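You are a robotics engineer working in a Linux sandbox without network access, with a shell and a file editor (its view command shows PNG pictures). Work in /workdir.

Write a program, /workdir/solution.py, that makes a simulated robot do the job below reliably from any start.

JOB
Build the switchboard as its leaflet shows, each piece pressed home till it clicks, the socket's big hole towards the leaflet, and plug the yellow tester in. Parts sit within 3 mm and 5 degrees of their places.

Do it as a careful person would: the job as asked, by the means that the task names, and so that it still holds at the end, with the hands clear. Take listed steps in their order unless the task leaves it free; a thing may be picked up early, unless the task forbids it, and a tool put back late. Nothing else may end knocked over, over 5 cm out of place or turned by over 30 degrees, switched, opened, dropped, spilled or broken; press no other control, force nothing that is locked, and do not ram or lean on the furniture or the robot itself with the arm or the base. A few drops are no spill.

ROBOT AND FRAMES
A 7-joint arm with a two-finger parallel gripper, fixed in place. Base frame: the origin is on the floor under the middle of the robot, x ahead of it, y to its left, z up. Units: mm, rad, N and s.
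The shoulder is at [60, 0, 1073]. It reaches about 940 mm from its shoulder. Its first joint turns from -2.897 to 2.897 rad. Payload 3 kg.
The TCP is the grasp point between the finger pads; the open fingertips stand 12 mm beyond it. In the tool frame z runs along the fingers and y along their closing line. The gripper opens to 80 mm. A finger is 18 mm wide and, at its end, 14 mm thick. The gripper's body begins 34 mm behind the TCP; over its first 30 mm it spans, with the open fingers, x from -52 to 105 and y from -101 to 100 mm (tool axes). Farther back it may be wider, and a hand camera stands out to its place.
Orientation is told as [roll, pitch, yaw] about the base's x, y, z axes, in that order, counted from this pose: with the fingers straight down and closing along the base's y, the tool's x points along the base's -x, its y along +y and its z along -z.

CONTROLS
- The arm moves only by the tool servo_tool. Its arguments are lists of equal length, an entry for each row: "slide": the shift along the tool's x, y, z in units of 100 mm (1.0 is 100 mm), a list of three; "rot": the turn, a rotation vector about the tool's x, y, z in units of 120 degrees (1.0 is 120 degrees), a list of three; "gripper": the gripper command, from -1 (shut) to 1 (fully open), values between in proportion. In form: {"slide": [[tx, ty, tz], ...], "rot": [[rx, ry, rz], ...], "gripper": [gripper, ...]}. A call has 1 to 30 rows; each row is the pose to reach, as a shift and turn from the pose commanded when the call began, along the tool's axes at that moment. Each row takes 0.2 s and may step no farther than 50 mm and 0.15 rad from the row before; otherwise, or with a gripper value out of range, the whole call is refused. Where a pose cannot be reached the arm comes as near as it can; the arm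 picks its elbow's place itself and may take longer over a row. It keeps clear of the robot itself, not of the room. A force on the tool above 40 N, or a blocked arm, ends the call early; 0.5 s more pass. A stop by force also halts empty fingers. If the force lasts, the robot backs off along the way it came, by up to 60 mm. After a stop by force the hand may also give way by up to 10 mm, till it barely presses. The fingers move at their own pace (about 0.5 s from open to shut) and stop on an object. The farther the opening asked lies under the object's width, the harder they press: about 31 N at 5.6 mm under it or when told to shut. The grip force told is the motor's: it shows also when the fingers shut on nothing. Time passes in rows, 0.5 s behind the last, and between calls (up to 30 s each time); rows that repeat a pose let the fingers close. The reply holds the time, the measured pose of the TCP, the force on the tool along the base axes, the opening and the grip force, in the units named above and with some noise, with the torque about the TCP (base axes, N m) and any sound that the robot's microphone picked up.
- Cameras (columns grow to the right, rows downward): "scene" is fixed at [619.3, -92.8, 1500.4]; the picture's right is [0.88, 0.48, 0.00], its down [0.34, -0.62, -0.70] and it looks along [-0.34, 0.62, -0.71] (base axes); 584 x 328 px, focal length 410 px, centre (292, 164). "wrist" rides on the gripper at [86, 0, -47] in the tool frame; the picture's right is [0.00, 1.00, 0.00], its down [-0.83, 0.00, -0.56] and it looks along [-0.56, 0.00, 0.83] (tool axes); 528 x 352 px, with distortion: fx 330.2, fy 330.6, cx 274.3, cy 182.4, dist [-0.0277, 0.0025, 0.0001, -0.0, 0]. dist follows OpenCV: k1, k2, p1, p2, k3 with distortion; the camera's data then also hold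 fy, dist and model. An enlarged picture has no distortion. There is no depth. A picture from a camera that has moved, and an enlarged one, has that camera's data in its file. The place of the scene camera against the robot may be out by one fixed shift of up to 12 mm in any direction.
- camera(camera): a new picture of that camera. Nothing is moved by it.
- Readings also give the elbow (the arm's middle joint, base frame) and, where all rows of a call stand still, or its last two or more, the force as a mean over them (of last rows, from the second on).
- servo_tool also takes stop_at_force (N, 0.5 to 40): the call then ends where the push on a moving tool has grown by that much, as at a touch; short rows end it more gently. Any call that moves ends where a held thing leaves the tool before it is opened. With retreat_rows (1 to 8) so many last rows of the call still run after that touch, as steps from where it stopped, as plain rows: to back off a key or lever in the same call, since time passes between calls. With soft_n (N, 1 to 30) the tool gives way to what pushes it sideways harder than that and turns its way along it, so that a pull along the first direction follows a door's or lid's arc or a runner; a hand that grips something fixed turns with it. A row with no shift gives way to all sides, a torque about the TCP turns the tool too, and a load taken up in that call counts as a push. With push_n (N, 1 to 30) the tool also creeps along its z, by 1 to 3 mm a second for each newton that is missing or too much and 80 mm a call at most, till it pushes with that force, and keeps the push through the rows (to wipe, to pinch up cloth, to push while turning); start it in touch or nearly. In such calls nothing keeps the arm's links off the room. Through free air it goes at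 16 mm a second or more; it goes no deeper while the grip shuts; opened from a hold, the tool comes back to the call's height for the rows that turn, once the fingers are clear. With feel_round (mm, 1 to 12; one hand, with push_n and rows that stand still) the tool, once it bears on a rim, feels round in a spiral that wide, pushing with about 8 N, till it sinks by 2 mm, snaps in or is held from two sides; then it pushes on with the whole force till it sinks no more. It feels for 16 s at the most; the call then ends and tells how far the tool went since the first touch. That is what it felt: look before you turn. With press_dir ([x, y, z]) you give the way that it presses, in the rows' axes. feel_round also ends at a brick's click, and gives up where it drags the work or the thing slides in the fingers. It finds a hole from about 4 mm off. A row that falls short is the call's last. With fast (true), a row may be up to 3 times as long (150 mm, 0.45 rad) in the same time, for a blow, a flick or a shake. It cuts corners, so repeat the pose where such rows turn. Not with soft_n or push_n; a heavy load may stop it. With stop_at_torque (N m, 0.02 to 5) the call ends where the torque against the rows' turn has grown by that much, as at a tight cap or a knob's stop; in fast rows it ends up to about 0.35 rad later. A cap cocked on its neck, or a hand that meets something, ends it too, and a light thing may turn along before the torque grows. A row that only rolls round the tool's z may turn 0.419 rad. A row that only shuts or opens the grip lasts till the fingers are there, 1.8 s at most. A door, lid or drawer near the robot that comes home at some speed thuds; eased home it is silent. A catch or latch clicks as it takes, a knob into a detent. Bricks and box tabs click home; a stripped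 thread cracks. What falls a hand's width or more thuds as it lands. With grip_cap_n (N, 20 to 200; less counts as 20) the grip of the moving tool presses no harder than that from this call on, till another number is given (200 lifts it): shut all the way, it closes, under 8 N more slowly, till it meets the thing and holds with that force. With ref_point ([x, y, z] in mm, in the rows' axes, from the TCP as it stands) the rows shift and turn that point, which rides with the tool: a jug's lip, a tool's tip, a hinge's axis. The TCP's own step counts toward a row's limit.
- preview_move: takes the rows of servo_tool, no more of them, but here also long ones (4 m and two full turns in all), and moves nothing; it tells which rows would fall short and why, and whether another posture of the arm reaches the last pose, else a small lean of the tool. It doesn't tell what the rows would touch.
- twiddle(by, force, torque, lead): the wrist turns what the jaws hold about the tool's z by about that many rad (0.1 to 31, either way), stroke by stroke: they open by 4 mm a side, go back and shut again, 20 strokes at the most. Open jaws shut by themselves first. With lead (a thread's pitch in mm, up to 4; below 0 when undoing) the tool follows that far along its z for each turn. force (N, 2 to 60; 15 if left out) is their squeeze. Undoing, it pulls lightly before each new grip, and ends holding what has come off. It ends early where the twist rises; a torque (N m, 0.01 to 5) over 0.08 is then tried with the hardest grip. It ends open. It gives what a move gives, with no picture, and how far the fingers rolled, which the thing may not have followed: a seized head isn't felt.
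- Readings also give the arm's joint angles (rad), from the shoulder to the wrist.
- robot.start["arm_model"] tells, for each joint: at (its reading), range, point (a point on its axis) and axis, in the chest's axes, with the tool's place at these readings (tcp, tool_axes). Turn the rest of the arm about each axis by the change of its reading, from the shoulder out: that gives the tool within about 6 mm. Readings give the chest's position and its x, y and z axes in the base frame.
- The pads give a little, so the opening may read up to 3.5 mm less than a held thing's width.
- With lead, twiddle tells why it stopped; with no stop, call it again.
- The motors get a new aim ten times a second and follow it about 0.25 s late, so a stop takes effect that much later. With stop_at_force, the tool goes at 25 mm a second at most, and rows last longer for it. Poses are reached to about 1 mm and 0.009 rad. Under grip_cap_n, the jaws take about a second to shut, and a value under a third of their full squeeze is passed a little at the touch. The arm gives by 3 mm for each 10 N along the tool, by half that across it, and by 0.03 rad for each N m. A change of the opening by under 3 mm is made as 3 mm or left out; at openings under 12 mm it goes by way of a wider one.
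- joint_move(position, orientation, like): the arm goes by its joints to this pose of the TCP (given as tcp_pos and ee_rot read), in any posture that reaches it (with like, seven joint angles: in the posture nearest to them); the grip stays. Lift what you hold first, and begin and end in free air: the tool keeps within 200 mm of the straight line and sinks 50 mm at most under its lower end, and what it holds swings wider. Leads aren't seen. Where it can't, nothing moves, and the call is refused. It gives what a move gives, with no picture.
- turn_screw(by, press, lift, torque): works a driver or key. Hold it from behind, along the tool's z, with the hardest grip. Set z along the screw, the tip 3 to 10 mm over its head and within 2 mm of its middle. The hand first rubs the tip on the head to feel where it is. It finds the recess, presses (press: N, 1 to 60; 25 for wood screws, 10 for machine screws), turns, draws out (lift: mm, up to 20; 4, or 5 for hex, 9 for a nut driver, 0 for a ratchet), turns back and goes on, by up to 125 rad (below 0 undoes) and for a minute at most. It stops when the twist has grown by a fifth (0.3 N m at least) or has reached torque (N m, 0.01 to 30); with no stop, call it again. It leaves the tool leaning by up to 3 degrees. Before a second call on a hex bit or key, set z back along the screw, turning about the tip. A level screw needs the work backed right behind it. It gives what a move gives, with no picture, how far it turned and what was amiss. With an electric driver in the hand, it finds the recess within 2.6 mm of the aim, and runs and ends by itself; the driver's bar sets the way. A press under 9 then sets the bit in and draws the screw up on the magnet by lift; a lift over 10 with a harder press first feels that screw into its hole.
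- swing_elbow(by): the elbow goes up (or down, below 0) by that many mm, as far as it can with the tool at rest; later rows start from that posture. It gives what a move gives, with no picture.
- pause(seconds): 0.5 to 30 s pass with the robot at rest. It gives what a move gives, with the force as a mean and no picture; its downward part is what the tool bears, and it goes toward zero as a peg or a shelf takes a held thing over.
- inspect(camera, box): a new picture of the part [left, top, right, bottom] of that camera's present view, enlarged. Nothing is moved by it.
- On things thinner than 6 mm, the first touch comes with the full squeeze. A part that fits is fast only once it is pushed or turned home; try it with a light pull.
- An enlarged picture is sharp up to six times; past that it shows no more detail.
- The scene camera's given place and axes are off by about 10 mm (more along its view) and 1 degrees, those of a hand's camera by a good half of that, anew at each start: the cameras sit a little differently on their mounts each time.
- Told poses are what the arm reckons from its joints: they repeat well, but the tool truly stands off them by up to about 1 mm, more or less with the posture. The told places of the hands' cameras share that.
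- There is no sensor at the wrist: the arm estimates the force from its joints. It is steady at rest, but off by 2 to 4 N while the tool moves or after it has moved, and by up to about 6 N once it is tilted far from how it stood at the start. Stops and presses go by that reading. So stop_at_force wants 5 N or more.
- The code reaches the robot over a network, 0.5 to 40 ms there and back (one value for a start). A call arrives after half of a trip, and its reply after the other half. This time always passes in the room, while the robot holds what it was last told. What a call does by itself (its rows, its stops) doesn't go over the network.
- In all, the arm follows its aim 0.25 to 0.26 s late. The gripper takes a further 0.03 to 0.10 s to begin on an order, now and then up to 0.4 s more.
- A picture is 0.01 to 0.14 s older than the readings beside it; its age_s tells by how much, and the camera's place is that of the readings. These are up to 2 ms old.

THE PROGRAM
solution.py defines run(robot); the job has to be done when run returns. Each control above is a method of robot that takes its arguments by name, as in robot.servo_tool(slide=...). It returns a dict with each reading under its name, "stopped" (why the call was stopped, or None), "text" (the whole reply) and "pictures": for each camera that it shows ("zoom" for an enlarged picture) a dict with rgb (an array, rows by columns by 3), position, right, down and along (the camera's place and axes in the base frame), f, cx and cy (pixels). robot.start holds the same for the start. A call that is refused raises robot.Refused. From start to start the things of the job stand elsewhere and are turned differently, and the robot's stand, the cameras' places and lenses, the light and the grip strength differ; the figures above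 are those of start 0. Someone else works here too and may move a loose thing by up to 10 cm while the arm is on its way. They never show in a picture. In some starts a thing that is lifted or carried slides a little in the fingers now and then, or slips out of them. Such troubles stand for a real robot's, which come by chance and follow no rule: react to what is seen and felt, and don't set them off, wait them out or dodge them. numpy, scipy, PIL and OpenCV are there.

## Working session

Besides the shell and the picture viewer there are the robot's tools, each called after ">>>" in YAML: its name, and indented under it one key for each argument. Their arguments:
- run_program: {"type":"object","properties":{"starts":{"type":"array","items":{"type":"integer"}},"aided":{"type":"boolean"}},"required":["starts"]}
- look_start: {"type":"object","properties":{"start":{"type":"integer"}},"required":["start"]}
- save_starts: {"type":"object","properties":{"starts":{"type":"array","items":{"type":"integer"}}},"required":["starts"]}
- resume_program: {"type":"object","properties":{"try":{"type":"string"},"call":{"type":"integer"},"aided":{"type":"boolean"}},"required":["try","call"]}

Start 0 reads:
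time: 0.0
tcp_pos: [-49.2, 388.8, 1035.2]
ee_rot: [0.0, 0.0, 0.0]
contact_force: [0.0, 0.0, 0.0]
wrist_torque: [0.0, 0.0, 0.0]
grip_width: 80.0
finger_force: 0.2
joint angles: [1.299, -0.456, 0.529, 2.574, 0.271, 0.984, 1.63]
elbow: [0.0, -61.0, 1388.1]
chest position: [0.1, -0.0, 1072.9]
chest axes: [[1.0, 0.0, 0.0], [0.0, 1.0, 0.0], [0.0, 0.0, 1.0]]
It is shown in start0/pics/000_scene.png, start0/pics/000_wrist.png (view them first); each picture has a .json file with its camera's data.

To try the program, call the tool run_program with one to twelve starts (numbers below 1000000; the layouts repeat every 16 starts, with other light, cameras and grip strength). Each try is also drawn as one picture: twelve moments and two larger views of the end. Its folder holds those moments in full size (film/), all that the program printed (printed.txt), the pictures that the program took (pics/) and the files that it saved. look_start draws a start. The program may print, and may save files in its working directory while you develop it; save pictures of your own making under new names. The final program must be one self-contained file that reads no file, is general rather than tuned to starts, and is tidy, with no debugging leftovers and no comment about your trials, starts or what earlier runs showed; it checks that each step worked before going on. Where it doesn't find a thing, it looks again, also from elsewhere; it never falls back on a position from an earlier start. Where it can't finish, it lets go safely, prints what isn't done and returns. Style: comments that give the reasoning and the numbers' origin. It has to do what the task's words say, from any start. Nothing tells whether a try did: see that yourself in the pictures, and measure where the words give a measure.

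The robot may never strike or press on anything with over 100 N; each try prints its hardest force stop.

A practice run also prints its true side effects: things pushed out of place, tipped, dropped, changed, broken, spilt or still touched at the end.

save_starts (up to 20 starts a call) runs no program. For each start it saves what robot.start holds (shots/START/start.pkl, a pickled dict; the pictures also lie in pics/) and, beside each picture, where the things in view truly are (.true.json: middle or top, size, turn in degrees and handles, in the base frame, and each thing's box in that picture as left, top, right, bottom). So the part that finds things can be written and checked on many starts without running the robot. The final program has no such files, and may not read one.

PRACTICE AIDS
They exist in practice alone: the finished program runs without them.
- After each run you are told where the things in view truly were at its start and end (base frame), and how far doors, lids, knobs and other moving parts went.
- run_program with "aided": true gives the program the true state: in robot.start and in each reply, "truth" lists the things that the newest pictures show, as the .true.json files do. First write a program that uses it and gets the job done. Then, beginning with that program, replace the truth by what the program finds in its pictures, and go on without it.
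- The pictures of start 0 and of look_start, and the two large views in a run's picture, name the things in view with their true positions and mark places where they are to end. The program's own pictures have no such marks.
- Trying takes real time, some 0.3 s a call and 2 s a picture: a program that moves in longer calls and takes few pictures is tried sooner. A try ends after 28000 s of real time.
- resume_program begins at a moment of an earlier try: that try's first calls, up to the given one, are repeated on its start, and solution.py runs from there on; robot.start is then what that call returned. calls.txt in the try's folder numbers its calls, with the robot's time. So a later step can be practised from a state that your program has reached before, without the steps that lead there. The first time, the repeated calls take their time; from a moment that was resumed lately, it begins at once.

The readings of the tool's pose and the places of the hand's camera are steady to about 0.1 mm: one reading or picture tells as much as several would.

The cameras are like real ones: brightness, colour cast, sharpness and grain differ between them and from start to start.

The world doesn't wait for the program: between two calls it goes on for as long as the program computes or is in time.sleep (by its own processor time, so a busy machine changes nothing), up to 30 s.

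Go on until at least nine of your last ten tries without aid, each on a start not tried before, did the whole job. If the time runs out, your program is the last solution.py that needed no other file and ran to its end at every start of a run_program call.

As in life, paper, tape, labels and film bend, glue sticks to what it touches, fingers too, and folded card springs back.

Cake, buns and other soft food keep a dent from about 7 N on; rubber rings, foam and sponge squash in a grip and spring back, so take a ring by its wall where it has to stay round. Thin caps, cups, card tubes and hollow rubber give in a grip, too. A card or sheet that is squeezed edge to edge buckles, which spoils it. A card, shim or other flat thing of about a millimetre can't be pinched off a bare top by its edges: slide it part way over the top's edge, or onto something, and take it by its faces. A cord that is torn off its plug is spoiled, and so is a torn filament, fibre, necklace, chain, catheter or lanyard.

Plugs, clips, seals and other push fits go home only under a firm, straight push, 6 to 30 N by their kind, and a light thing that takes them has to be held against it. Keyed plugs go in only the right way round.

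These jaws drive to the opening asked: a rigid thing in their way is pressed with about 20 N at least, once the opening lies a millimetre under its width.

```bash
cd /workdir; ls -laR . | head -50; cat start0/pics/*.json; nproc; python3 -c "import cv2, scipy, numpy; print(cv2.__version__, scipy.__version__, numpy.__version__)"
```

```text
.:
total 16
drwxr-xr-x  4 agent agent 4096 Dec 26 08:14 .
drwxr-xr-x 22 root  root  4096 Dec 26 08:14 ..
drwxr-xr-x  2 agent agent 4096 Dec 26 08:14 pics
drwxr-xr-x  3 agent agent 4096 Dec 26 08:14 start0

./pics:
total 8
drwxr-xr-x 2 agent agent 4096 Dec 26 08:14 .
drwxr-xr-x 4 agent agent 4096 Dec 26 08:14 ..

./start0:
total 12
drwxr-xr-x 3 agent agent 4096 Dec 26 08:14 .
drwxr-xr-x 4 agent agent 4096 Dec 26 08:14 ..
drwxr-xr-x 2 agent agent 4096 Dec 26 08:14 pics

./start0/pics:
total 560
drwxr-xr-x 2 agent agent   4096 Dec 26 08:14 .
drwxr-xr-x 3 agent agent   4096 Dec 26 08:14 ..
-rw-r--r-- 1 agent agent    194 Jan  1  1970 000_scene.json
-rw-r--r-- 1 agent agent 319382 Jan  1  1970 000_scene.png
-rw-r--r-- 1 agent agent    266 Jan  1  1970 000_wrist.json
-rw-r--r-- 1 agent agent 237540 Jan  1  1970 000_wrist.png
{"position": [619.3, -92.8, 1500.4], "right": [0.8752, 0.4838, 0.0], "down": [0.3432, -0.6208, -0.7048], "along": [-0.341, 0.6168, -0.7094], "f": 409.5, "cx": 292.0, "cy": 164.0, "age_s": 0.022}{"position": [-134.7, 388.0, 1082.7], "right": [-0.0001, 1.0, 0.0002], "down": [0.8271, -0.0, 0.562], "along": [0.562, 0.0002, -0.8271], "f": 330.2, "cx": 274.3, "cy": 182.4, "fy": 330.6, "dist": [-0.0277, 0.0025, 0.0001, -0.0, 0], "model": "radial", "age_s": 0.014}2
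4.12.0 1.16.1 2.3.5
```

View /workdir/start0/pics/000_scene.png

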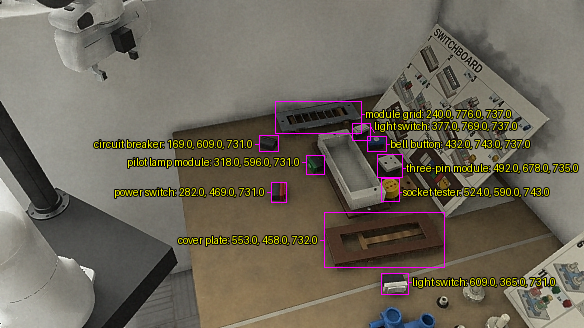

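View /workdir/start0/pics/000_wrist.png

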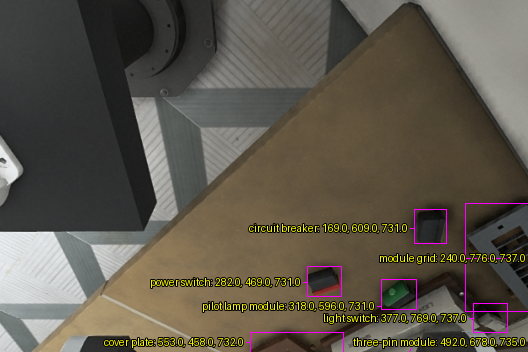

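>>> save_starts:
  starts: [0,1,2,3,4,5,6,7,8,9,10,11,12,13,14,15]

```text
shots/0: start.pkl, pics/000_scene.true.json, pics/000_wrist.true.json
shots/1: start.pkl, pics/000_scene.true.json, pics/000_wrist.true.json
shots/2: start.pkl, pics/000_scene.true.json, pics/000_wrist.true.json
shots/3: start.pkl, pics/000_scene.true.json, pics/000_wrist.true.json
shots/4: start.pkl, pics/000_scene.true.json, pics/000_wrist.true.json
shots/5: start.pkl, pics/000_scene.true.json, pics/000_wrist.true.json
shots/6: start.pkl, pics/000_scene.true.json, pics/000_wrist.true.json
shots/7: start.pkl, pics/000_scene.true.json, pics/000_wrist.true.json
shots/8: start.pkl, pics/000_scene.true.json, pics/000_wrist.true.json
shots/9: start.pkl, pics/000_scene.true.json, pics/000_wrist.true.json
shots/10: start.pkl, pics/000_scene.true.json, pics/000_wrist.true.json
shots/11: start.pkl, pics/000_scene.true.json, pics/000_wrist.true.json
shots/12: start.pkl, pics/000_scene.true.json, pics/000_wrist.true.json
shots/13: start.pkl, pics/000_scene.true.json, pics/000_wrist.true.json
shots/14: start.pkl, pics/000_scene.true.json, pics/000_wrist.true.json
shots/15: start.pkl, pics/000_scene.true.json, pics/000_wrist.true.json
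```

>>> look_start:
  start: 1

```text
time: 0.0
tcp_pos: [437.4, 136.7, 1006.5]
ee_rot: [0.002, 0.0, -0.002]
contact_force: [0.0, 0.0, 0.0]
wrist_torque: [0.0, 0.0, 0.0]
grip_width: 79.9
finger_force: 0.2
joint angles: [0.314, -0.358, 0.033, 2.63, 0.017, 0.869, 0.335]
elbow: [27.1, -8.1, 1397.9]
chest position: [0.2, -0.1, 1073.1]
chest axes: [[1.0, 0.0, 0.0], [0.0, 1.0, 0.0], [0.0, 0.0, 1.0]]
pictures: runs/002_start1/pics/000_scene.png, runs/002_start1/pics/000_wrist.png
```

```bash
cd /workdir; cat shots/0/pics/000_scene.true.json; echo; python3 -c "
import pickle
s=pickle.load(open('shots/0/start.pkl','rb'))
for k,v in s.items():
    if k!='pictures': print(k,v)
for k,v in s['pictures'].items(): print(k,{a:(b if a!='rgb' else b.shape) for a,b in v.items()})
"
python3 -c "
from PIL import Image
import numpy as np
ims=[Image.open(f'shots/{i}/pics/000_scene.png') for i in range(16)]
print([i.size for i in ims])
for k in range(2):
    W=Image.new('RGB',(584*2,328*4))
    for j in range(8): W.paste(ims[k*8+j],((j%2)*584,(j//2)*328))
    W.save(f'pics/m{k}.png')
"
```

```text
{"time_s": 0.0, "things": [{"name": "module grid", "centre": [240.0, 776.0, 737.0], "size": [238.0, 84.0, 6.0], "yaw": 44.0, "tilt": 0, "foot_top_z": [734.0, 740.0], "box": [275, 101, 361, 133]}, {"name": "light switch", "centre": [609.0, 365.0, 731.0], "size": [22.0, 45.0, 35.0], "yaw": 125.0, "tilt": 86, "foot_top_z": [719.0, 743.0], "box": [381, 273, 408, 294]}, {"name": "light switch", "centre": [377.0, 769.0, 737.0], "size": [22.0, 45.0, 35.0], "yaw": -32.0, "tilt": 0, "foot_top_z": [720.0, 755.0], "box": [352, 123, 370, 140]}, {"name": "bell button", "centre": [432.0, 743.0, 737.0], "size": [22.0, 45.0, 34.0], "yaw": -51.0, "tilt": 0, "foot_top_z": [720.0, 754.0], "box": [367, 136, 386, 151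]}, {"name": "circuit breaker", "centre": [169.0, 609.0, 731.0], "size": [22.0, 45.0, 34.0], "yaw": -83.0, "tilt": 86, "foot_top_z": [719.0, 743.0], "box": [259, 135, 278, 151]}, {"name": "pilot lamp module", "centre": [318.0, 596.0, 731.0], "size": [22.0, 45.0, 34.0], "yaw": 54.0, "tilt": 86, "foot_top_z": [719.0, 743.0], "box": [306, 155, 324, 174]}, {"name": "power switch", "centre": [282.0, 469.0, 731.0], "size": [22.0, 45.0, 35.0], "yaw": -153.0, "tilt": 86, "foot_top_z": [719.0, 743.0], "box": [271, 182, 286, 202]}, {"name": "three-pin module", "centre": [492.0, 678.0, 735.0], "size": [45.0, 45.0, 31.0], "yaw": 142.0, "tilt": 0, "foot_top_z": [720.0, 751.0], "box": [377, 154, 402, 177]}, {"name": "cover plate", "centre": [553.0, 458.0, 732.0], "size": [246.0, 92.0, 12.0], "yaw": -140.0, "tilt": 0, "foot_top_z": [726.0, 738.0], "box": [324, 212, 444, 267]}, {"name": "socket tester", "centre": [524.0, 590.0, 743.0], "size": [42.0, 42.0, 49.0], "yaw": -130.0, "tilt": 12, "foot_top_z": [714.0, 773.0], "box": [381, 178, 399, 201]}]}
stopped None
text time: 0.0
tcp_pos: [-49.2, 388.8, 1035.2]
ee_rot: [0.0, 0.0, 0.0]
contact_force: [0.0, 0.0, 0.0]
wrist_torque: [0.0, 0.0, 0.0]
grip_width: 80.0
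finger_force: 0.2
joint angles: [1.299, -0.456, 0.529, 2.574, 0.271, 0.984, 1.63]
elbow: [0.0, -61.0, 1388.1]
chest position: [0.1, -0.0, 1072.9]
chest axes: [[1.0, 0.0, 0.0], [0.0, 1.0, 0.0], [0.0, 0.0, 1.0]]
time 0.0
tcp_pos [-49.2, 388.8, 1035.2]
ee_rot [0.0, 0.0, 0.0]
contact_force [0.0, 0.0, 0.0]
wrist_torque [0.0, 0.0, 0.0]
grip_width 80.0
finger_force 0.2
joint angles [1.299, -0.456, 0.529, 2.574, 0.271, 0.984, 1.63]
elbow [0.0, -61.0, 1388.1]
chest position [0.1, -0.0, 1072.9]
chest axes [[1.0, 0.0, 0.0], [0.0, 1.0, 0.0], [0.0, 0.0, 1.0]]
arm_model {'at': [1.29818, -0.45553, 0.52953, 2.57401, 0.27035, 0.98437, 1.63014], 'range': [[-2.86234, 2.86234], [-1.72788, 1.72788], [-2.86234, 2.86234], [0.10472, 3.03687], [-2.86234, 2.86234], [-0.57596, 3.12414], [-3.64774, 2.07694]], 'point': [[60.0, 0.0, 0.0], [60.0, 0.0, 0.0], [22.6, -133.9, 283.8], [-0.4, -61.1, 315.1], [-44.0, 300.8, 169.0], [-44.0, 300.8, 169.0], [-49.2, 388.7, 62.0]], 'axis': [[0.0, 0.0, 1.0], [-0.9631, 0.2692, 0.0], [-0.1185, -0.4237, 0.898], [-0.9533, -0.2046, -0.2223], [-0.0495, 0.8317, -0.5531], [-0.9982, -0.0593, 0.0002], [-0.0002, 0.0003, -1.0]], 'slides': [False, False, False, False, False, False, False], 'tcp': [-49.2, 388.7, -38.0], 'tool_axes': [[-1.0, 0.0, 0.0002], [0.0, 1.0, 0.0003], [-0.0002, 0.0003, -1.0]]}
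scene {'position': array([ 619.3,  -92.8, 1500.4]), 'right': array([0.8752, 0.4838, 0.    ]), 'down': array([ 0.3432, -0.6208, -0.7048]), 'along': array([-0.341 ,  0.6168, -0.7094]), 'f': 409.5, 'cx': 292.0, 'cy': 164.0, 'age_s': 0.022, 'rgb': (328, 584, 3)}
wrist {'position': array([-134.7,  388. , 1082.7]), 'right': array([-1.e-04,  1.e+00,  2.e-04]), 'down': array([ 0.8271, -0.    ,  0.562 ]), 'along': array([ 5.620e-01,  2.000e-04, -8.271e-01]), 'f': 330.2, 'cx': 274.3, 'cy': 182.4, 'fy': 330.6, 'dist': array([-0.0277,  0.0025,  0.0001, -0.    ,  0.    ]), 'model': 'radial', 'age_s': 0.014, 'rgb': (352, 528, 3)}
[(584, 328), (584, 328), (584, 328), (584, 328), (584, 328), (584, 328), (584, 328), (584, 328), (584, 328), (584, 328), (584, 328), (584, 328), (584, 328), (584, 328), (584, 328), (584, 328)]
```

View /workdir/pics/m0.png

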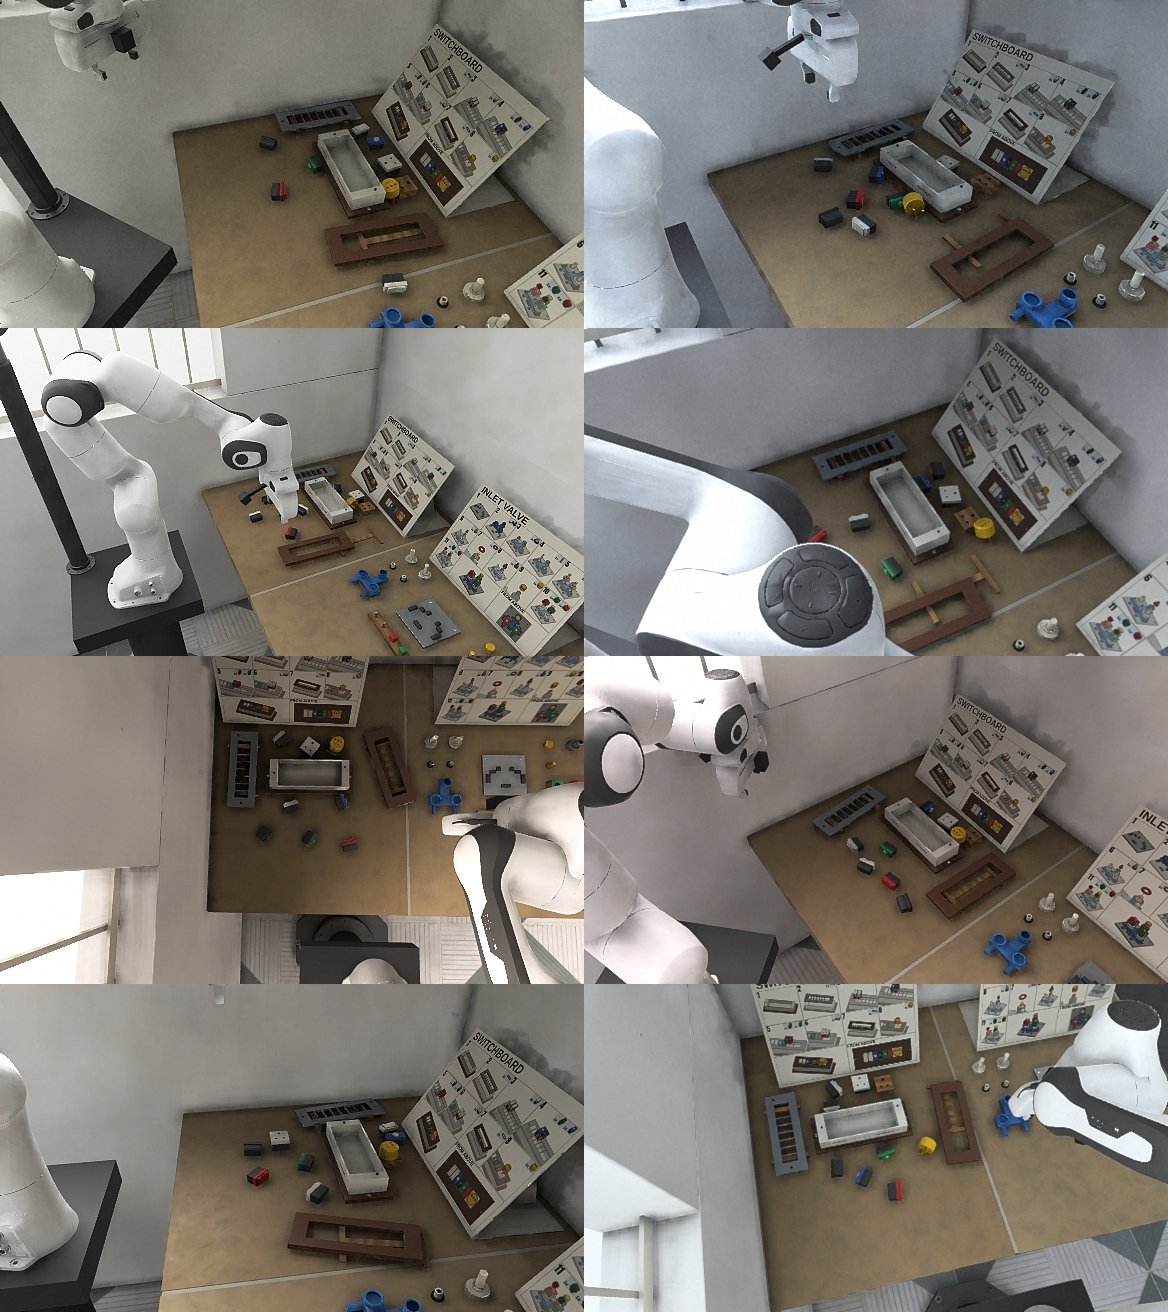

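View /workdir/pics/m1.png

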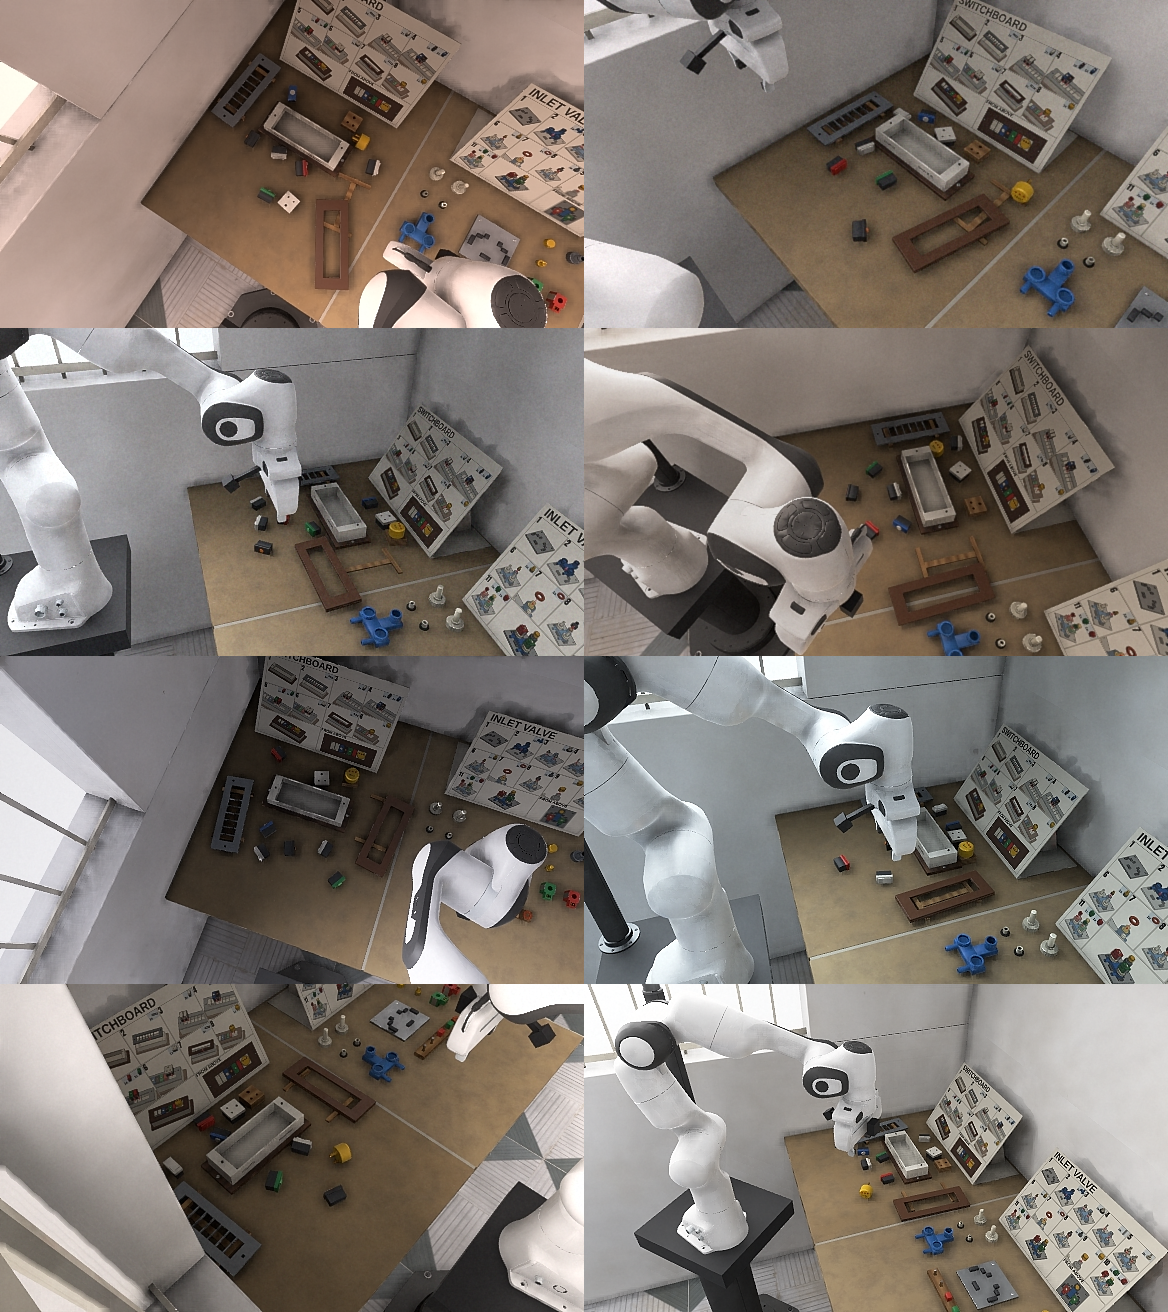

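```bash
cd /workdir; python3 -c "
import json,pickle
for i in range(16):
    s=pickle.load(open(f'shots/{i}/start.pkl','rb'))
    print('==',i,s['tcp_pos'],s['ee_rot'],s['chest position'],s['joint angles'],s['pictures']['scene']['position'],s['pictures']['scene']['f'])
    for t in json.load(open(f'shots/{i}/pics/000_scene.true.json'))['things']:
        print('  ',t['name'],t['centre'],t['yaw'],t['tilt'],t['foot_top_z'],{k:v for k,v in t.items() if k not in ('name','centre','yaw','tilt','foot_top_z','box','size')} or '')
"
```

```text
== 0 [-49.2, 388.8, 1035.2] [0.0, 0.0, 0.0] [0.1, -0.0, 1072.9] [1.299, -0.456, 0.529, 2.574, 0.271, 0.984, 1.63] [ 619.3  -92.8 1500.4] 409.5
   module grid [240.0, 776.0, 737.0] 44.0 0 [734.0, 740.0] 
   light switch [609.0, 365.0, 731.0] 125.0 86 [719.0, 743.0] 
   light switch [377.0, 769.0, 737.0] -32.0 0 [720.0, 755.0] 
   bell button [432.0, 743.0, 737.0] -51.0 0 [720.0, 754.0] 
   circuit breaker [169.0, 609.0, 731.0] -83.0 86 [719.0, 743.0] 
   pilot lamp module [318.0, 596.0, 731.0] 54.0 86 [719.0, 743.0] 
   power switch [282.0, 469.0, 731.0] -153.0 86 [719.0, 743.0] 
   three-pin module [492.0, 678.0, 735.0] 142.0 0 [720.0, 751.0] 
   cover plate [553.0, 458.0, 732.0] -140.0 0 [726.0, 738.0] 
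   socket tester [524.0, 590.0, 743.0] -130.0 12 [714.0, 773.0] 
== 1 [437.4, 136.7, 1006.5] [0.002, 0.0, -0.002] [0.2, -0.1, 1073.1] [0.314, -0.358, 0.033, 2.63, 0.017, 0.869, 0.335] [  88.  -561.  1343.4] 448.1
   module grid [673.0, 321.0, 737.0] 4.0 0 [734.0, 740.0] 
   light switch [468.0, 31.0, 731.0] 10.0 86 [719.0, 743.0] 
   light switch [500.0, 274.0, 731.0] -126.0 86 [719.0, 743.0] 
   bell button [589.0, 170.0, 731.0] 141.0 86 [719.0, 743.0] 
   circuit breaker [422.0, 88.0, 731.0] -88.0 86 [719.0, 743.0] 
   pilot lamp module [574.0, 63.0, 731.0] 83.0 86 [719.0, 743.0] 
   power switch [497.0, 113.0, 731.0] 140.0 86 [719.0, 743.0] 
   three-pin module [750.0, 106.0, 735.0] -168.0 0 [720.0, 751.0] 
   cover plate [637.0, -170.0, 729.0] -178.0 4 [720.0, 739.0] 
   socket tester [586.0, 17.0, 741.0] 155.0 90 [711.0, 771.0] 
   plate rest [673.0, 321.0, 727.0] -86.0 0 [720.0, 734.0] 
== 2 [416.8, -123.5, 995.9] [0.0, 0.0, -0.002] [0.1, 0.0, 1073.0] [-0.124, -0.426, -0.215, 2.71, -0.117, 0.853, -0.243] [   66.2 -1069.6  1795.8] 450.6
   module grid [725.0, 350.0, 737.0] -4.0 0 [734.0, 740.0] 
   light switch [442.0, 181.0, 731.0] -85.0 86 [719.0, 743.0] 
   light switch [614.0, 148.0, 731.0] -157.0 86 [719.0, 743.0] 
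   bell button [798.0, 214.0, 731.0] -25.0 86 [719.0, 743.0] 
   circuit breaker [523.0, 265.0, 731.0] -85.0 86 [719.0, 743.0] 
   pilot lamp module [540.0, 163.0, 731.0] 5.0 86 [719.0, 743.0] 
   power switch [525.0, 42.0, 731.0] -39.0 86 [719.0, 743.0] 
   three-pin module [837.0, 128.0, 735.0] -85.0 0 [720.0, 751.0] 
   cover plate [573.0, -58.0, 730.0] -5.0 3 [720.0, 739.0] 
   socket tester [799.0, 86.0, 741.0] -168.0 90 [714.0, 768.0] 
   valve body [661.0, -270.0, 740.0] -90.0 0 [720.0, 760.0] 
   plate rest [720.0, -75.0, 723.0] -90.0 0 [720.0, 726.0] 
   plunger [605.0, -390.0, 739.0] -90.0 0 [724.0, 754.0] 
   plunger [605.0, -430.0, 739.0] -90.0 0 [724.0, 754.0] 
== 3 [131.0, -437.5, 1065.3] [0.0, 0.0, 0.002] [-0.1, 0.0, 1073.2] [-1.377, -0.305, -0.031, 2.417, -0.012, 1.031, -1.401] [  25.6 -526.7 1619.3] 450.6
   module grid [778.0, -203.0, 737.0] -46.0 0 [734.0, 740.0] 
   light switch [423.0, -331.0, 731.0] 57.0 86 [719.0, 743.0] 
   light switch [576.0, -276.0, 731.0] -146.0 86 [719.0, 743.0] 
   bell button [736.0, -383.0, 731.0] 134.0 86 [719.0, 743.0] 
   circuit breaker [793.0, -408.0, 731.0] -63.0 86 [719.0, 743.0] 
   pilot lamp module [487.0, -385.0, 731.0] -38.0 86 [719.0, 743.0] 
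   power switch [508.0, -194.0, 731.0] 67.0 86 [719.0, 743.0] 
   three-pin module [715.0, -458.0, 735.0] -155.0 0 [720.0, 751.0] 
   cover plate [402.0, -490.0, 729.0] -48.0 4 [720.0, 739.0] 
   socket tester [641.0, -559.0, 742.0] 143.0 28 [710.0, 773.0] 
   plunger [187.0, -668.0, 739.0] -135.0 0 [724.0, 754.0] 
   plunger [159.0, -697.0, 739.0] -135.0 0 [724.0, 754.0] 
   valve body [312.0, -623.0, 740.0] -135.0 0 [720.0, 760.0] 
   red terminal cap [127.0, -728.0, 738.0] -135.0 0 [725.0, 752.0] 
   small parts board [127.0, -728.0, 727.0] -135.0 0 [720.0, 734.0] 
== 4 [485.8, -148.6, 1071.0] [0.0, 0.0, 0.0] [-0.1, -0.3, 1073.0] [0.033, -0.307, -0.349, 2.382, -0.119, 1.051, -0.243] [ 419.8  229.4 1774.6] 342.2
   module grid [689.0, 400.0, 737.0] -1.0 0 [734.0, 740.0] 
   light switch [573.0, 247.0, 731.0] -162.0 86 [719.0, 743.0] 
   light switch [787.0, 285.0, 731.0] -137.0 86 [719.0, 743.0] 
   bell button [590.0, 95.0, 731.0] 111.0 86 [719.0, 743.0] 
   circuit breaker [489.0, 330.0, 731.0] 48.0 86 [719.0, 743.0] 
   pilot lamp module [477.0, 192.0, 731.0] 57.0 86 [719.0, 743.0] 
   power switch [458.0, 71.0, 731.0] -165.0 86 [719.0, 743.0] 
   three-pin module [760.0, 193.0, 735.0] -127.0 0 [720.0, 751.0] 
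   cover plate [701.0, -55.0, 732.0] 18.0 0 [726.0, 738.0] 
   socket tester [765.0, 112.0, 747.0] -117.0 0 [722.0, 771.0] 
   valve body [611.0, -220.0, 740.0] -90.0 0 [720.0, 760.0] 
   plunger [555.0, -340.0, 739.0] -90.0 0 [724.0, 754.0] 
   plunger [555.0, -380.0, 739.0] -90.0 0 [724.0, 754.0] 
   diaphragm [715.0, -185.0, 728.0] -90.0 0 [720.0, 737.0] 
   plate rest [701.0, -55.0, 723.0] -72.0 0 [720.0, 726.0] 
   diaphragm [715.0, -245.0, 728.0] -90.0 0 [720.0, 737.0] 
== 5 [53.6, 482.1, 995.0] [0.0, 0.0, 0.0] [-0.0, -0.1, 1073.0] [1.168, -0.103, 0.414, 2.393, 0.056, 0.845, 1.543] [ 495.4 -298.2 1714.6] 450.6
   module grid [253.0, 676.0, 737.0] 54.0 0 [734.0, 740.0] 
   light switch [341.0, 469.0, 731.0] -108.0 86 [719.0, 743.0] 
   light switch [296.0, 541.0, 731.0] 42.0 86 [719.0, 743.0] 
   bell button [492.0, 730.0, 731.0] 141.0 86 [719.0, 743.0] 
   circuit breaker [462.0, 365.0, 731.0] -155.0 86 [719.0, 743.0] 
   pilot lamp module [393.0, 540.0, 731.0] 56.0 86 [719.0, 743.0] 
   power switch [417.0, 429.0, 731.0] 55.0 86 [719.0, 743.0] 
   three-pin module [556.0, 667.0, 735.0] -127.0 0 [720.0, 751.0] 
   cover plate [633.0, 456.0, 732.0] 45.0 0 [726.0, 738.0] 
   socket tester [588.0, 607.0, 745.0] 136.0 5 [719.0, 771.0] 
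   plate rest [253.0, 676.0, 727.0] -36.0 0 [720.0, 734.0] 
== 6 [438.9, 332.2, 1084.9] [0.0, 0.0, 0.0] [0.1, 0.1, 1073.0] [0.721, -0.14, 0.0, 2.194, 0.0, 1.087, 0.721] [ 468.7 -633.7 1351. ] 427.1
   module grid [737.0, 363.0, 737.0] 9.0 0 [734.0, 740.0] 
   light switch [612.0, 42.0, 731.0] -43.0 86 [719.0, 743.0] 
   light switch [840.0, 251.0, 737.0] -75.0 0 [720.0, 755.0] 
   bell button [843.0, 207.0, 737.0] -87.0 0 [720.0, 754.0] 
   circuit breaker [485.0, 227.0, 731.0] -97.0 86 [719.0, 743.0] 
   pilot lamp module [606.0, 153.0, 731.0] -24.0 86 [719.0, 743.0] 
   power switch [490.0, 120.0, 731.0] 135.0 86 [719.0, 743.0] 
   three-pin module [555.0, 245.0, 735.0] 0.0 0 [720.0, 751.0] 
   cover plate [659.0, -91.0, 731.0] -18.0 3 [720.0, 743.0] 
   socket tester [801.0, 137.0, 747.0] -82.0 0 [722.0, 771.0] 
== 7 [495.1, -71.1, 998.9] [0.0, 0.0, 0.002] [0.1, 0.0, 1072.9] [0.072, -0.227, -0.232, 2.519, -0.07, 0.846, -0.112] [ 198.2  366.4 1715.6] 393.1
   module grid [694.0, 500.0, 737.0] 1.0 0 [734.0, 740.0] 
   light switch [746.0, 365.0, 731.0] 0.0 86 [719.0, 743.0] 
   light switch [801.0, 347.0, 731.0] 116.0 86 [719.0, 743.0] 
   bell button [524.0, 319.0, 731.0] -126.0 86 [719.0, 743.0] 
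   circuit breaker [563.0, 385.0, 731.0] -99.0 86 [719.0, 743.0] 
   pilot lamp module [582.0, 247.0, 731.0] 10.0 86 [719.0, 743.0] 
   power switch [468.0, 249.0, 731.0] 81.0 86 [719.0, 743.0] 
   three-pin module [798.0, 270.0, 735.0] -91.0 0 [720.0, 751.0] 
   cover plate [629.0, 38.0, 732.0] 175.0 0 [726.0, 738.0] 
   socket tester [565.0, 141.0, 741.0] 49.0 90 [720.0, 762.0] 
   valve body [611.0, -120.0, 740.0] -90.0 0 [720.0, 760.0] 
   plunger [555.0, -240.0, 739.0] -90.0 0 [724.0, 754.0] 
   plunger [555.0, -280.0, 739.0] -90.0 0 [724.0, 754.0] 
   plate rest [681.0, 37.0, 723.0] -93.0 0 [720.0, 726.0] 
   diaphragm [715.0, -85.0, 728.0] -90.0 0 [720.0, 737.0] 
   diaphragm [715.0, -145.0, 728.0] -90.0 0 [720.0, 737.0] 
== 8 [536.3, -77.5, 1024.3] [0.0, 0.0, 0.0] [0.1, 0.2, 1072.9] [0.286, -0.15, -0.438, 2.354, -0.08, 0.925, -0.101] [ 455.2  187.7 1761.5] 344.3
   module grid [752.0, 526.0, 737.0] -5.0 0 [734.0, 740.0] 
   light switch [640.0, 337.0, 731.0] 25.0 86 [719.0, 743.0] 
   light switch [750.0, 82.0, 731.0] 106.0 86 [719.0, 743.0] 
   bell button [814.0, 401.0, 737.0] -63.0 0 [720.0, 754.0] 
   circuit breaker [632.0, 429.0, 731.0] -89.0 86 [719.0, 743.0] 
   pilot lamp module [515.0, 301.0, 731.0] -176.0 86 [719.0, 743.0] 
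   power switch [636.0, 257.0, 731.0] 126.0 86 [719.0, 743.0] 
   three-pin module [532.0, 235.0, 735.0] 80.0 0 [720.0, 751.0] 
   cover plate [500.0, 71.0, 730.0] -149.0 4 [720.0, 739.0] 
   socket tester [796.0, 156.0, 741.0] 4.0 90 [714.0, 769.0] 
   valve body [661.0, -120.0, 740.0] -90.0 0 [720.0, 760.0] 
   plunger [605.0, -240.0, 739.0] -90.0 0 [724.0, 754.0] 
   plate rest [615.0, 95.0, 723.0] -81.0 0 [720.0, 726.0] 
   plunger [605.0, -280.0, 739.0] -90.0 0 [724.0, 754.0] 
   diaphragm [765.0, -85.0, 728.0] -90.0 0 [720.0, 737.0] 
   red terminal cap [605.0, -325.0, 738.0] -90.0 0 [725.0, 752.0] 
== 9 [415.7, 251.2, 1053.9] [0.002, 0.002, -0.004] [0.1, -0.2, 1072.9] [0.583, -0.318, 0.03, 2.459, 0.014, 0.998, 0.607] [ 172.8 -351.  1505.7] 413.3
   module grid [683.0, 318.0, 737.0] -2.0 0 [734.0, 740.0] 
   light switch [785.0, 223.0, 737.0] 4.0 0 [720.0, 755.0] 
   light switch [639.0, 213.0, 731.0] 75.0 86 [719.0, 743.0] 
   bell button [844.0, 183.0, 731.0] 26.0 86 [719.0, 743.0] 
   circuit breaker [465.0, 29.0, 731.0] 140.0 86 [719.0, 743.0] 
   pilot lamp module [604.0, 94.0, 731.0] -100.0 86 [719.0, 743.0] 
   power switch [546.0, 212.0, 731.0] 92.0 86 [719.0, 743.0] 
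   three-pin module [812.0, 93.0, 735.0] -34.0 0 [720.0, 751.0] 
   cover plate [611.0, -104.0, 730.0] -14.0 3 [720.0, 740.0] 
   socket tester [808.0, -151.0, 748.0] -83.0 90 [726.0, 769.0] 
   plate rest [683.0, 318.0, 727.0] -92.0 0 [720.0, 734.0] 
== 10 [520.2, -94.2, 992.7] [0.0, 0.0, 0.0] [0.1, 0.1, 1073.0] [0.407, -0.152, -0.604, 2.433, -0.115, 0.838, -0.115] [ 330.7 -862.  1551. ] 450.6
   module grid [734.0, 371.0, 737.0] 1.0 0 [734.0, 740.0] 
   light switch [542.0, 172.0, 731.0] -26.0 86 [719.0, 743.0] 
   light switch [555.0, 274.0, 731.0] -62.0 86 [719.0, 743.0] 
   bell button [895.0, 177.0, 731.0] -89.0 86 [719.0, 743.0] 
   circuit breaker [524.0, 65.0, 731.0] 52.0 86 [719.0, 743.0] 
   pilot lamp module [681.0, 105.0, 731.0] 13.0 86 [719.0, 743.0] 
   power switch [613.0, 180.0, 731.0] 156.0 86 [719.0, 743.0] 
   three-pin module [898.0, 74.0, 735.0] -84.0 0 [720.0, 751.0] 
   cover plate [658.0, -68.0, 729.0] -89.0 4 [720.0, 739.0] 
   socket tester [895.0, 3.0, 747.0] -99.0 0 [722.0, 771.0] 
   plate rest [770.0, -75.0, 723.0] -90.0 0 [720.0, 726.0] 
   valve body [711.0, -270.0, 740.0] -90.0 0 [720.0, 760.0] 
   plunger [655.0, -390.0, 739.0] -90.0 0 [724.0, 754.0] 
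   diaphragm [815.0, -235.0, 728.0] -90.0 0 [720.0, 737.0] 
   diaphragm [815.0, -295.0, 728.0] -90.0 0 [720.0, 737.0] 
== 11 [503.5, 93.9, 994.6] [0.0, 0.0, 0.0] [0.2, 0.1, 1072.8] [0.201, -0.178, 0.009, 2.485, 0.002, 0.834, 0.208] [ 669.2  -17.7 1625.9] 367.3
   module grid [330.0, 711.0, 737.0] 46.0 0 [734.0, 740.0] 
   light switch [406.0, 482.0, 731.0] -134.0 86 [719.0, 743.0] 
   light switch [480.0, 738.0, 731.0] -153.0 86 [719.0, 743.0] 
   bell button [477.0, 405.0, 731.0] 87.0 86 [719.0, 743.0] 
   circuit breaker [305.0, 415.0, 731.0] 24.0 86 [719.0, 743.0] 
   pilot lamp module [316.0, 517.0, 731.0] -12.0 86 [719.0, 743.0] 
   power switch [413.0, 342.0, 731.0] -103.0 86 [719.0, 743.0] 
   three-pin module [537.0, 639.0, 735.0] 164.0 0 [720.0, 751.0] 
   cover plate [652.0, 292.0, 730.0] 47.0 4 [720.0, 740.0] 
   socket tester [442.0, 673.0, 741.0] -28.0 15 [712.0, 770.0] 
   valve body [729.0, 206.0, 740.0] -45.0 0 [720.0, 760.0] 
   plunger [774.0, 81.0, 739.0] -45.0 0 [724.0, 754.0] 
   plunger [803.0, 53.0, 739.0] -45.0 0 [724.0, 754.0] 
   plate rest [633.0, 385.0, 723.0] -45.0 0 [720.0, 726.0] 
   red terminal cap [834.0, 21.0, 738.0] -45.0 0 [725.0, 752.0] 
   small parts board [834.0, 21.0, 727.0] -45.0 0 [720.0, 734.0] 
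== 12 [511.5, -159.4, 1068.8] [0.0, 0.0, 0.0] [0.1, 0.0, 1073.1] [0.216, -0.234, -0.531, 2.302, -0.134, 1.047, -0.234] [ 220.4  150.2 2072.2] 450.6
   module grid [558.0, 453.0, 737.0] 9.0 0 [734.0, 740.0] 
   light switch [548.0, 150.0, 731.0] -100.0 86 [719.0, 743.0] 
   light switch [475.0, 326.0, 731.0] -37.0 86 [719.0, 743.0] 
   bell button [548.0, 334.0, 731.0] -127.0 86 [719.0, 743.0] 
   circuit breaker [514.0, 250.0, 731.0] 110.0 86 [719.0, 743.0] 
   pilot lamp module [469.0, 88.0, 731.0] 58.0 86 [719.0, 743.0] 
   power switch [796.0, 388.0, 731.0] -34.0 86 [719.0, 743.0] 
   three-pin module [756.0, 230.0, 735.0] -70.0 0 [720.0, 751.0] 
   cover plate [651.0, -10.0, 729.0] -8.0 4 [720.0, 739.0] 
   socket tester [792.0, 144.0, 747.0] -81.0 0 [722.0, 771.0] 
   valve body [611.0, -170.0, 740.0] -90.0 0 [720.0, 760.0] 
   plunger [555.0, -290.0, 739.0] -90.0 0 [724.0, 754.0] 
   plunger [555.0, -330.0, 739.0] -90.0 0 [724.0, 754.0] 
   red terminal cap [555.0, -375.0, 738.0] -90.0 0 [725.0, 752.0] 
   diaphragm [715.0, -135.0, 728.0] -90.0 0 [720.0, 737.0] 
   diaphragm [715.0, -195.0, 728.0] -90.0 0 [720.0, 737.0] 
== 13 [448.5, 11.9, 1001.7] [0.0, 0.0, 0.002] [-0.1, 0.1, 1073.0] [0.024, -0.391, 0.007, 2.672, 0.003, 0.862, 0.028] [ 208.9 -674.1 1572.3] 450.6
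   module grid [659.0, 532.0, 737.0] 0.0 0 [734.0, 740.0] 
   light switch [497.0, 184.0, 731.0] 76.0 86 [719.0, 743.0] 
   light switch [771.0, 422.0, 737.0] -83.0 0 [720.0, 755.0] 
   bell button [778.0, 330.0, 731.0] -87.0 86 [719.0, 743.0] 
   circuit breaker [563.0, 319.0, 731.0] -10.0 86 [719.0, 743.0] 
   power switch [401.0, 275.0, 731.0] -171.0 86 [719.0, 743.0] 
   three-pin module [758.0, 270.0, 735.0] 176.0 0 [720.0, 751.0] 
   cover plate [626.0, 68.0, 732.0] 5.0 0 [726.0, 738.0] 
   socket tester [748.0, 193.0, 747.0] -90.0 0 [722.0, 771.0] 
   plate rest [626.0, 68.0, 723.0] -85.0 0 [720.0, 726.0] 
   valve body [611.0, -120.0, 740.0] -90.0 0 [720.0, 760.0] 
   plunger [555.0, -240.0, 739.0] -90.0 0 [724.0, 754.0] 
   diaphragm [715.0, -85.0, 728.0] -90.0 0 [720.0, 737.0] 
   plunger [555.0, -280.0, 739.0] -90.0 0 [724.0, 754.0] 
   diaphragm [715.0, -145.0, 728.0] -90.0 0 [720.0, 737.0] 
   plunger guide [785.0, -85.0, 746.0] -90.0 0 [720.0, 773.0] 
== 14 [372.6, -106.1, 1042.8] [0.0, 0.0, 0.0] [0.2, 0.0, 1073.1] [-0.305, -0.668, -0.021, 2.766, -0.016, 1.042, -0.314] [ 207.8  533.9 1578.4] 428.9
   module grid [593.0, 419.0, 737.0] 4.0 0 [734.0, 740.0] 
   light switch [587.0, 129.0, 731.0] 116.0 86 [719.0, 743.0] 
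   light switch [759.0, 379.0, 737.0] -90.0 0 [720.0, 755.0] 
   bell button [752.0, 241.0, 731.0] -67.0 86 [719.0, 743.0] 
   circuit breaker [443.0, 175.0, 731.0] 161.0 86 [719.0, 743.0] 
   pilot lamp module [567.0, 241.0, 731.0] 31.0 86 [719.0, 743.0] 
   power switch [816.0, 240.0, 731.0] -7.0 86 [719.0, 743.0] 
   three-pin module [781.0, 172.0, 735.0] 176.0 0 [720.0, 751.0] 
   cover plate [662.0, -56.0, 729.0] 2.0 4 [720.0, 739.0] 
   socket tester [503.0, 92.0, 741.0] -19.0 90 [720.0, 762.0] 
   valve body [611.0, -220.0, 740.0] -90.0 0 [720.0, 760.0] 
   plunger [555.0, -340.0, 739.0] -90.0 0 [724.0, 754.0] 
   plate rest [670.0, -25.0, 723.0] -90.0 0 [720.0, 726.0] 
   plunger [555.0, -380.0, 739.0] -90.0 0 [724.0, 754.0] 
== 15 [430.2, 224.0, 1067.8] [0.0, 0.0, 0.0] [0.2, -0.2, 1072.8] [0.513, -0.34, 0.03, 2.443, 0.01, 1.04, 0.536] [ 923.8 -662.8 1809. ] 450.6
   module grid [237.0, 722.0, 737.0] 54.0 0 [734.0, 740.0] 
   light switch [291.0, 509.0, 731.0] -140.0 86 [719.0, 743.0] 
   light switch [424.0, 764.0, 731.0] 114.0 86 [719.0, 743.0] 
   bell button [243.0, 576.0, 731.0] 122.0 86 [719.0, 743.0] 
   pilot lamp module [328.0, 574.0, 731.0] -29.0 86 [719.0, 743.0] 
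   power switch [398.0, 471.0, 731.0] -39.0 86 [719.0, 743.0] 
   three-pin module [499.0, 674.0, 735.0] -28.0 0 [720.0, 751.0] 
   cover plate [587.0, 425.0, 729.0] -137.0 4 [720.0, 739.0] 
   socket tester [366.0, 375.0, 741.0] 11.0 90 [720.0, 762.0] 
   valve body [658.0, 277.0, 740.0] -45.0 0 [720.0, 760.0] 
   plunger [704.0, 152.0, 739.0] -45.0 0 [724.0, 754.0] 
   plate rest [562.0, 456.0, 723.0] -45.0 0 [720.0, 726.0] 
```

View /workdir/runs/002_start1/pics/000_scene.png

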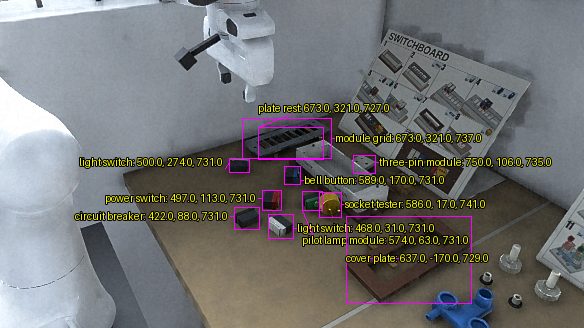

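```bash
cd /workdir; cat > solution.py <<'E'
import numpy as np
from scipy.spatial.transform import Rotation as Rot
R0=np.diag([-1.,1,-1])
def Rof(e): return Rot.from_euler('xyz',e).as_matrix()@R0
def eul(R): return Rot.from_matrix(R@R0.T).as_euler('xyz')
def run(robot):
    print(dir(robot))
    s=robot.start
    print([t for t in s.get('truth',[])])
    for b in ([340,20,440,90],[420,20,540,100],[330,70,430,140],[410,80,530,160],[380,120,480,200],[350,10,550,200]):
        r=robot.inspect(camera='scene',box=b)
    print(r['text'])
    print({k:(v if k!='rgb' else v.shape) for k,v in r['pictures']['zoom'].items()})
    def go(p,e):
        r=robot.joint_move(position=list(p),orientation=list(e)); print(r['text'])
    go([520,150,1000],[0,0,0])
    r=robot.camera(camera='wrist'); print(r['text'])
    go([600,170,1000],[0,0.3,0])
    r=robot.camera(camera='wrist'); print(r['text'])
    go([620,170,950],[0,-0.5,0])
    r=robot.camera(camera='wrist'); print(r['text'])
    for b in ([0,0,264,176],[264,0,528,176],[0,176,264,352],[264,176,528,352]):
        r=robot.inspect(camera='wrist',box=b)
    print({k:(v if k!='rgb' else v.shape) for k,v in r['pictures']['zoom'].items()})
E
```

```text
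(no output)
```

>>> run_program:
  starts: [1]
  aided: true

```text
start 1: the program ran to its end; ended at 5 s after 16 calls; force stops 0; side effects: none; picture: runs/003_start1/film.png
truly, at the start (base frame, mm): module grid middle [673.0, 321.0, 737.0], turned 4.0 degrees; light switch middle [468.0, 31.0, 731.0], turned 10.0 degrees; light switch middle [500.0, 274.0, 731.0], turned -126.0 degrees; bell button middle [589.0, 170.0, 731.0], turned 141.0 degrees; circuit breaker middle [422.0, 88.0, 731.0], turned -88.0 degrees; pilot lamp module middle [574.0, 63.0, 731.0], turned 83.0 degrees; power switch middle [497.0, 113.0, 731.0], turned 140.0 degrees; three-pin module middle [750.0, 106.0, 735.0], turned -168.0 degrees; cover plate middle [637.0, -170.0, 729.0], turned -178.0 degrees; socket tester middle [586.0, 17.0, 741.0], turned 155.0 degrees; plate rest middle [673.0, 321.0, 727.0], turned -86.0 degrees
truly, at the end (base frame, mm): module grid middle [673.0, 321.0, 737.0], turned 4.0 degrees; light switch middle [468.0, 31.0, 731.0], turned 10.0 degrees; light switch middle [500.0, 274.0, 731.0], turned -126.0 degrees; bell button middle [589.0, 170.0, 731.0], turned 141.0 degrees; circuit breaker middle [422.0, 88.0, 731.0], turned -88.0 degrees; pilot lamp module middle [574.0, 63.0, 731.0], turned 83.0 degrees; power switch middle [497.0, 113.0, 731.0], turned 140.0 degrees; three-pin module middle [750.0, 106.0, 735.0], turned -168.0 degrees; cover plate middle [637.0, -170.0, 729.0], turned -178.0 degrees; socket tester middle [586.0, 17.0, 741.0], turned 155.0 degrees; plate rest middle [673.0, 321.0, 727.0], turned -86.0 degrees; pin block middle [785.0, 5.0, 731.0], turned -90.0 degrees; switchboard leaflet middle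 [935.0, 104.0, 853.0], turned -90.0 degrees; plate rest middle [670.0, -125.0, 723.0], turned -90.0 degrees
0, 63.0, 731.0], 'size': [22.0, 45.0, 34.0], 'yaw': 83.0, 'tilt': 86, 'foot_top_z': [719.0, 743.0]}, {'name': 'power switch', 'centre': [497.0, 113.0, 731.0], 'size': [22.0, 45.0, 35.0], 'yaw': 140.0, 'tilt': 86, 'foot_top_z': [719.0, 743.0]}, {'name': 'three-pin module', 'centre': [750.0, 106.0, 735.0], 'size': [45.0, 45.0, 31.0], 'yaw': -168.0, 'tilt': 0, 'foot_top_z': [720.0, 751.0]}, {'name': 'cover plate', 'centre': [637.0, -170.0, 729.0], 'size': [246.0, 92.0, 12.0], 'yaw': -178.0, 'tilt': 4, 'foot_top_z': [720.0, 739.0]}, {'name': 'socket tester', 'centre': [586.0, 17.0, 741.0], 'size': [42.0, 42.0, 49.0], 'yaw': 155.0, 'tilt': 90, 'foot_top_z': [711.0, 771.0]}, {'name': 'plate rest', 'centre': [673.0, 321.0, 727.0], 'size': [100.0, 162.0, 14.0], 'yaw': -86.0, 'tilt': 0, 'foot_top_z': [720.0, 734.0]}]
1.73 times; it has an f, cx and cy of its own
{'position': array([  88. , -561. , 1343.4]), 'right': array([ 0.8372, -0.5469,  0.    ]), 'down': array([-0.2949, -0.4514, -0.8422]), 'along': array([ 0.4606,  0.7051, -0.5392]), 'f': 773.6, 'cx': 79.9, 'cy': 265.9, 'age_s': 0.052, 'rgb': (328, 584, 3)}
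time: 1.4
tcp_pos: [520.3, 149.4, 999.7]
ee_rot: [0.002, 0.003, -0.002]
contact_force: [-0.7, -1.0, -0.7]
wrist_torque: [-0.01, 0.0, -0.01]
grip_width: 79.9
finger_force: 0.1
joint angles: [0.291, -0.096, 0.021, 2.379, 0.005, 0.86, 0.311]
elbow: [109.1, 17.0, 1394.8]
chest position: [0.2, -0.1, 1073.1]
chest axes: [[1.0, 0.0, 0.0], [0.0, 1.0, 0.0], [0.0, 0.0, 1.0]]
taken
time: 3.0
tcp_pos: [600.4, 169.6, 1000.3]
ee_rot: [0.003, 0.3, 0.004]
contact_force: [-1.4, -1.3, -0.4]
wrist_torque: [-0.03, -0.07, -0.17]
grip_width: 79.9
finger_force: 0.2
joint angles: [0.314, 0.29, -0.04, 1.827, 0.096, 1.314, 0.232]
elbow: [222.0, 48.8, 1352.2]
chest position: [0.4, -0.1, 1073.1]
chest axes: [[1.0, 0.0, -0.0001], [0.0, 1.0, 0.0], [0.0001, 0.0, 1.0]]
taken
time: 5.3
tcp_pos: [620.1, 169.9, 950.2]
ee_rot: [0.002, -0.499, 0.0]
contact_force: [1.6, -3.6, -1.0]
wrist_torque: [0.33, -0.03, 0.23]
grip_width: 79.9
finger_force: 0.0
joint angles: [0.11, 0.175, 0.126, 2.342, -0.759, 0.187, 0.948]
elbow: [192.9, 24.9, 1370.1]
chest position: [0.2, -0.1, 1073.1]
chest axes: [[1.0, 0.0, 0.0], [0.0, 1.0, 0.0], [0.0, 0.0, 1.0]]
taken
{'position': array([522.4, 169.1, 951.3]), 'right': array([-3.0e-04,  1.0e+00,  1.5e-03]), 'down': array([ 0.4569, -0.0012,  0.8896]), 'along': array([ 0.8896,  0.0009, -0.4569]), 'f': 645.8, 'cx': 20.2, 'cy': 13.9, 'age_s': 0.038, 'rgb': (354, 528, 3)}
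```

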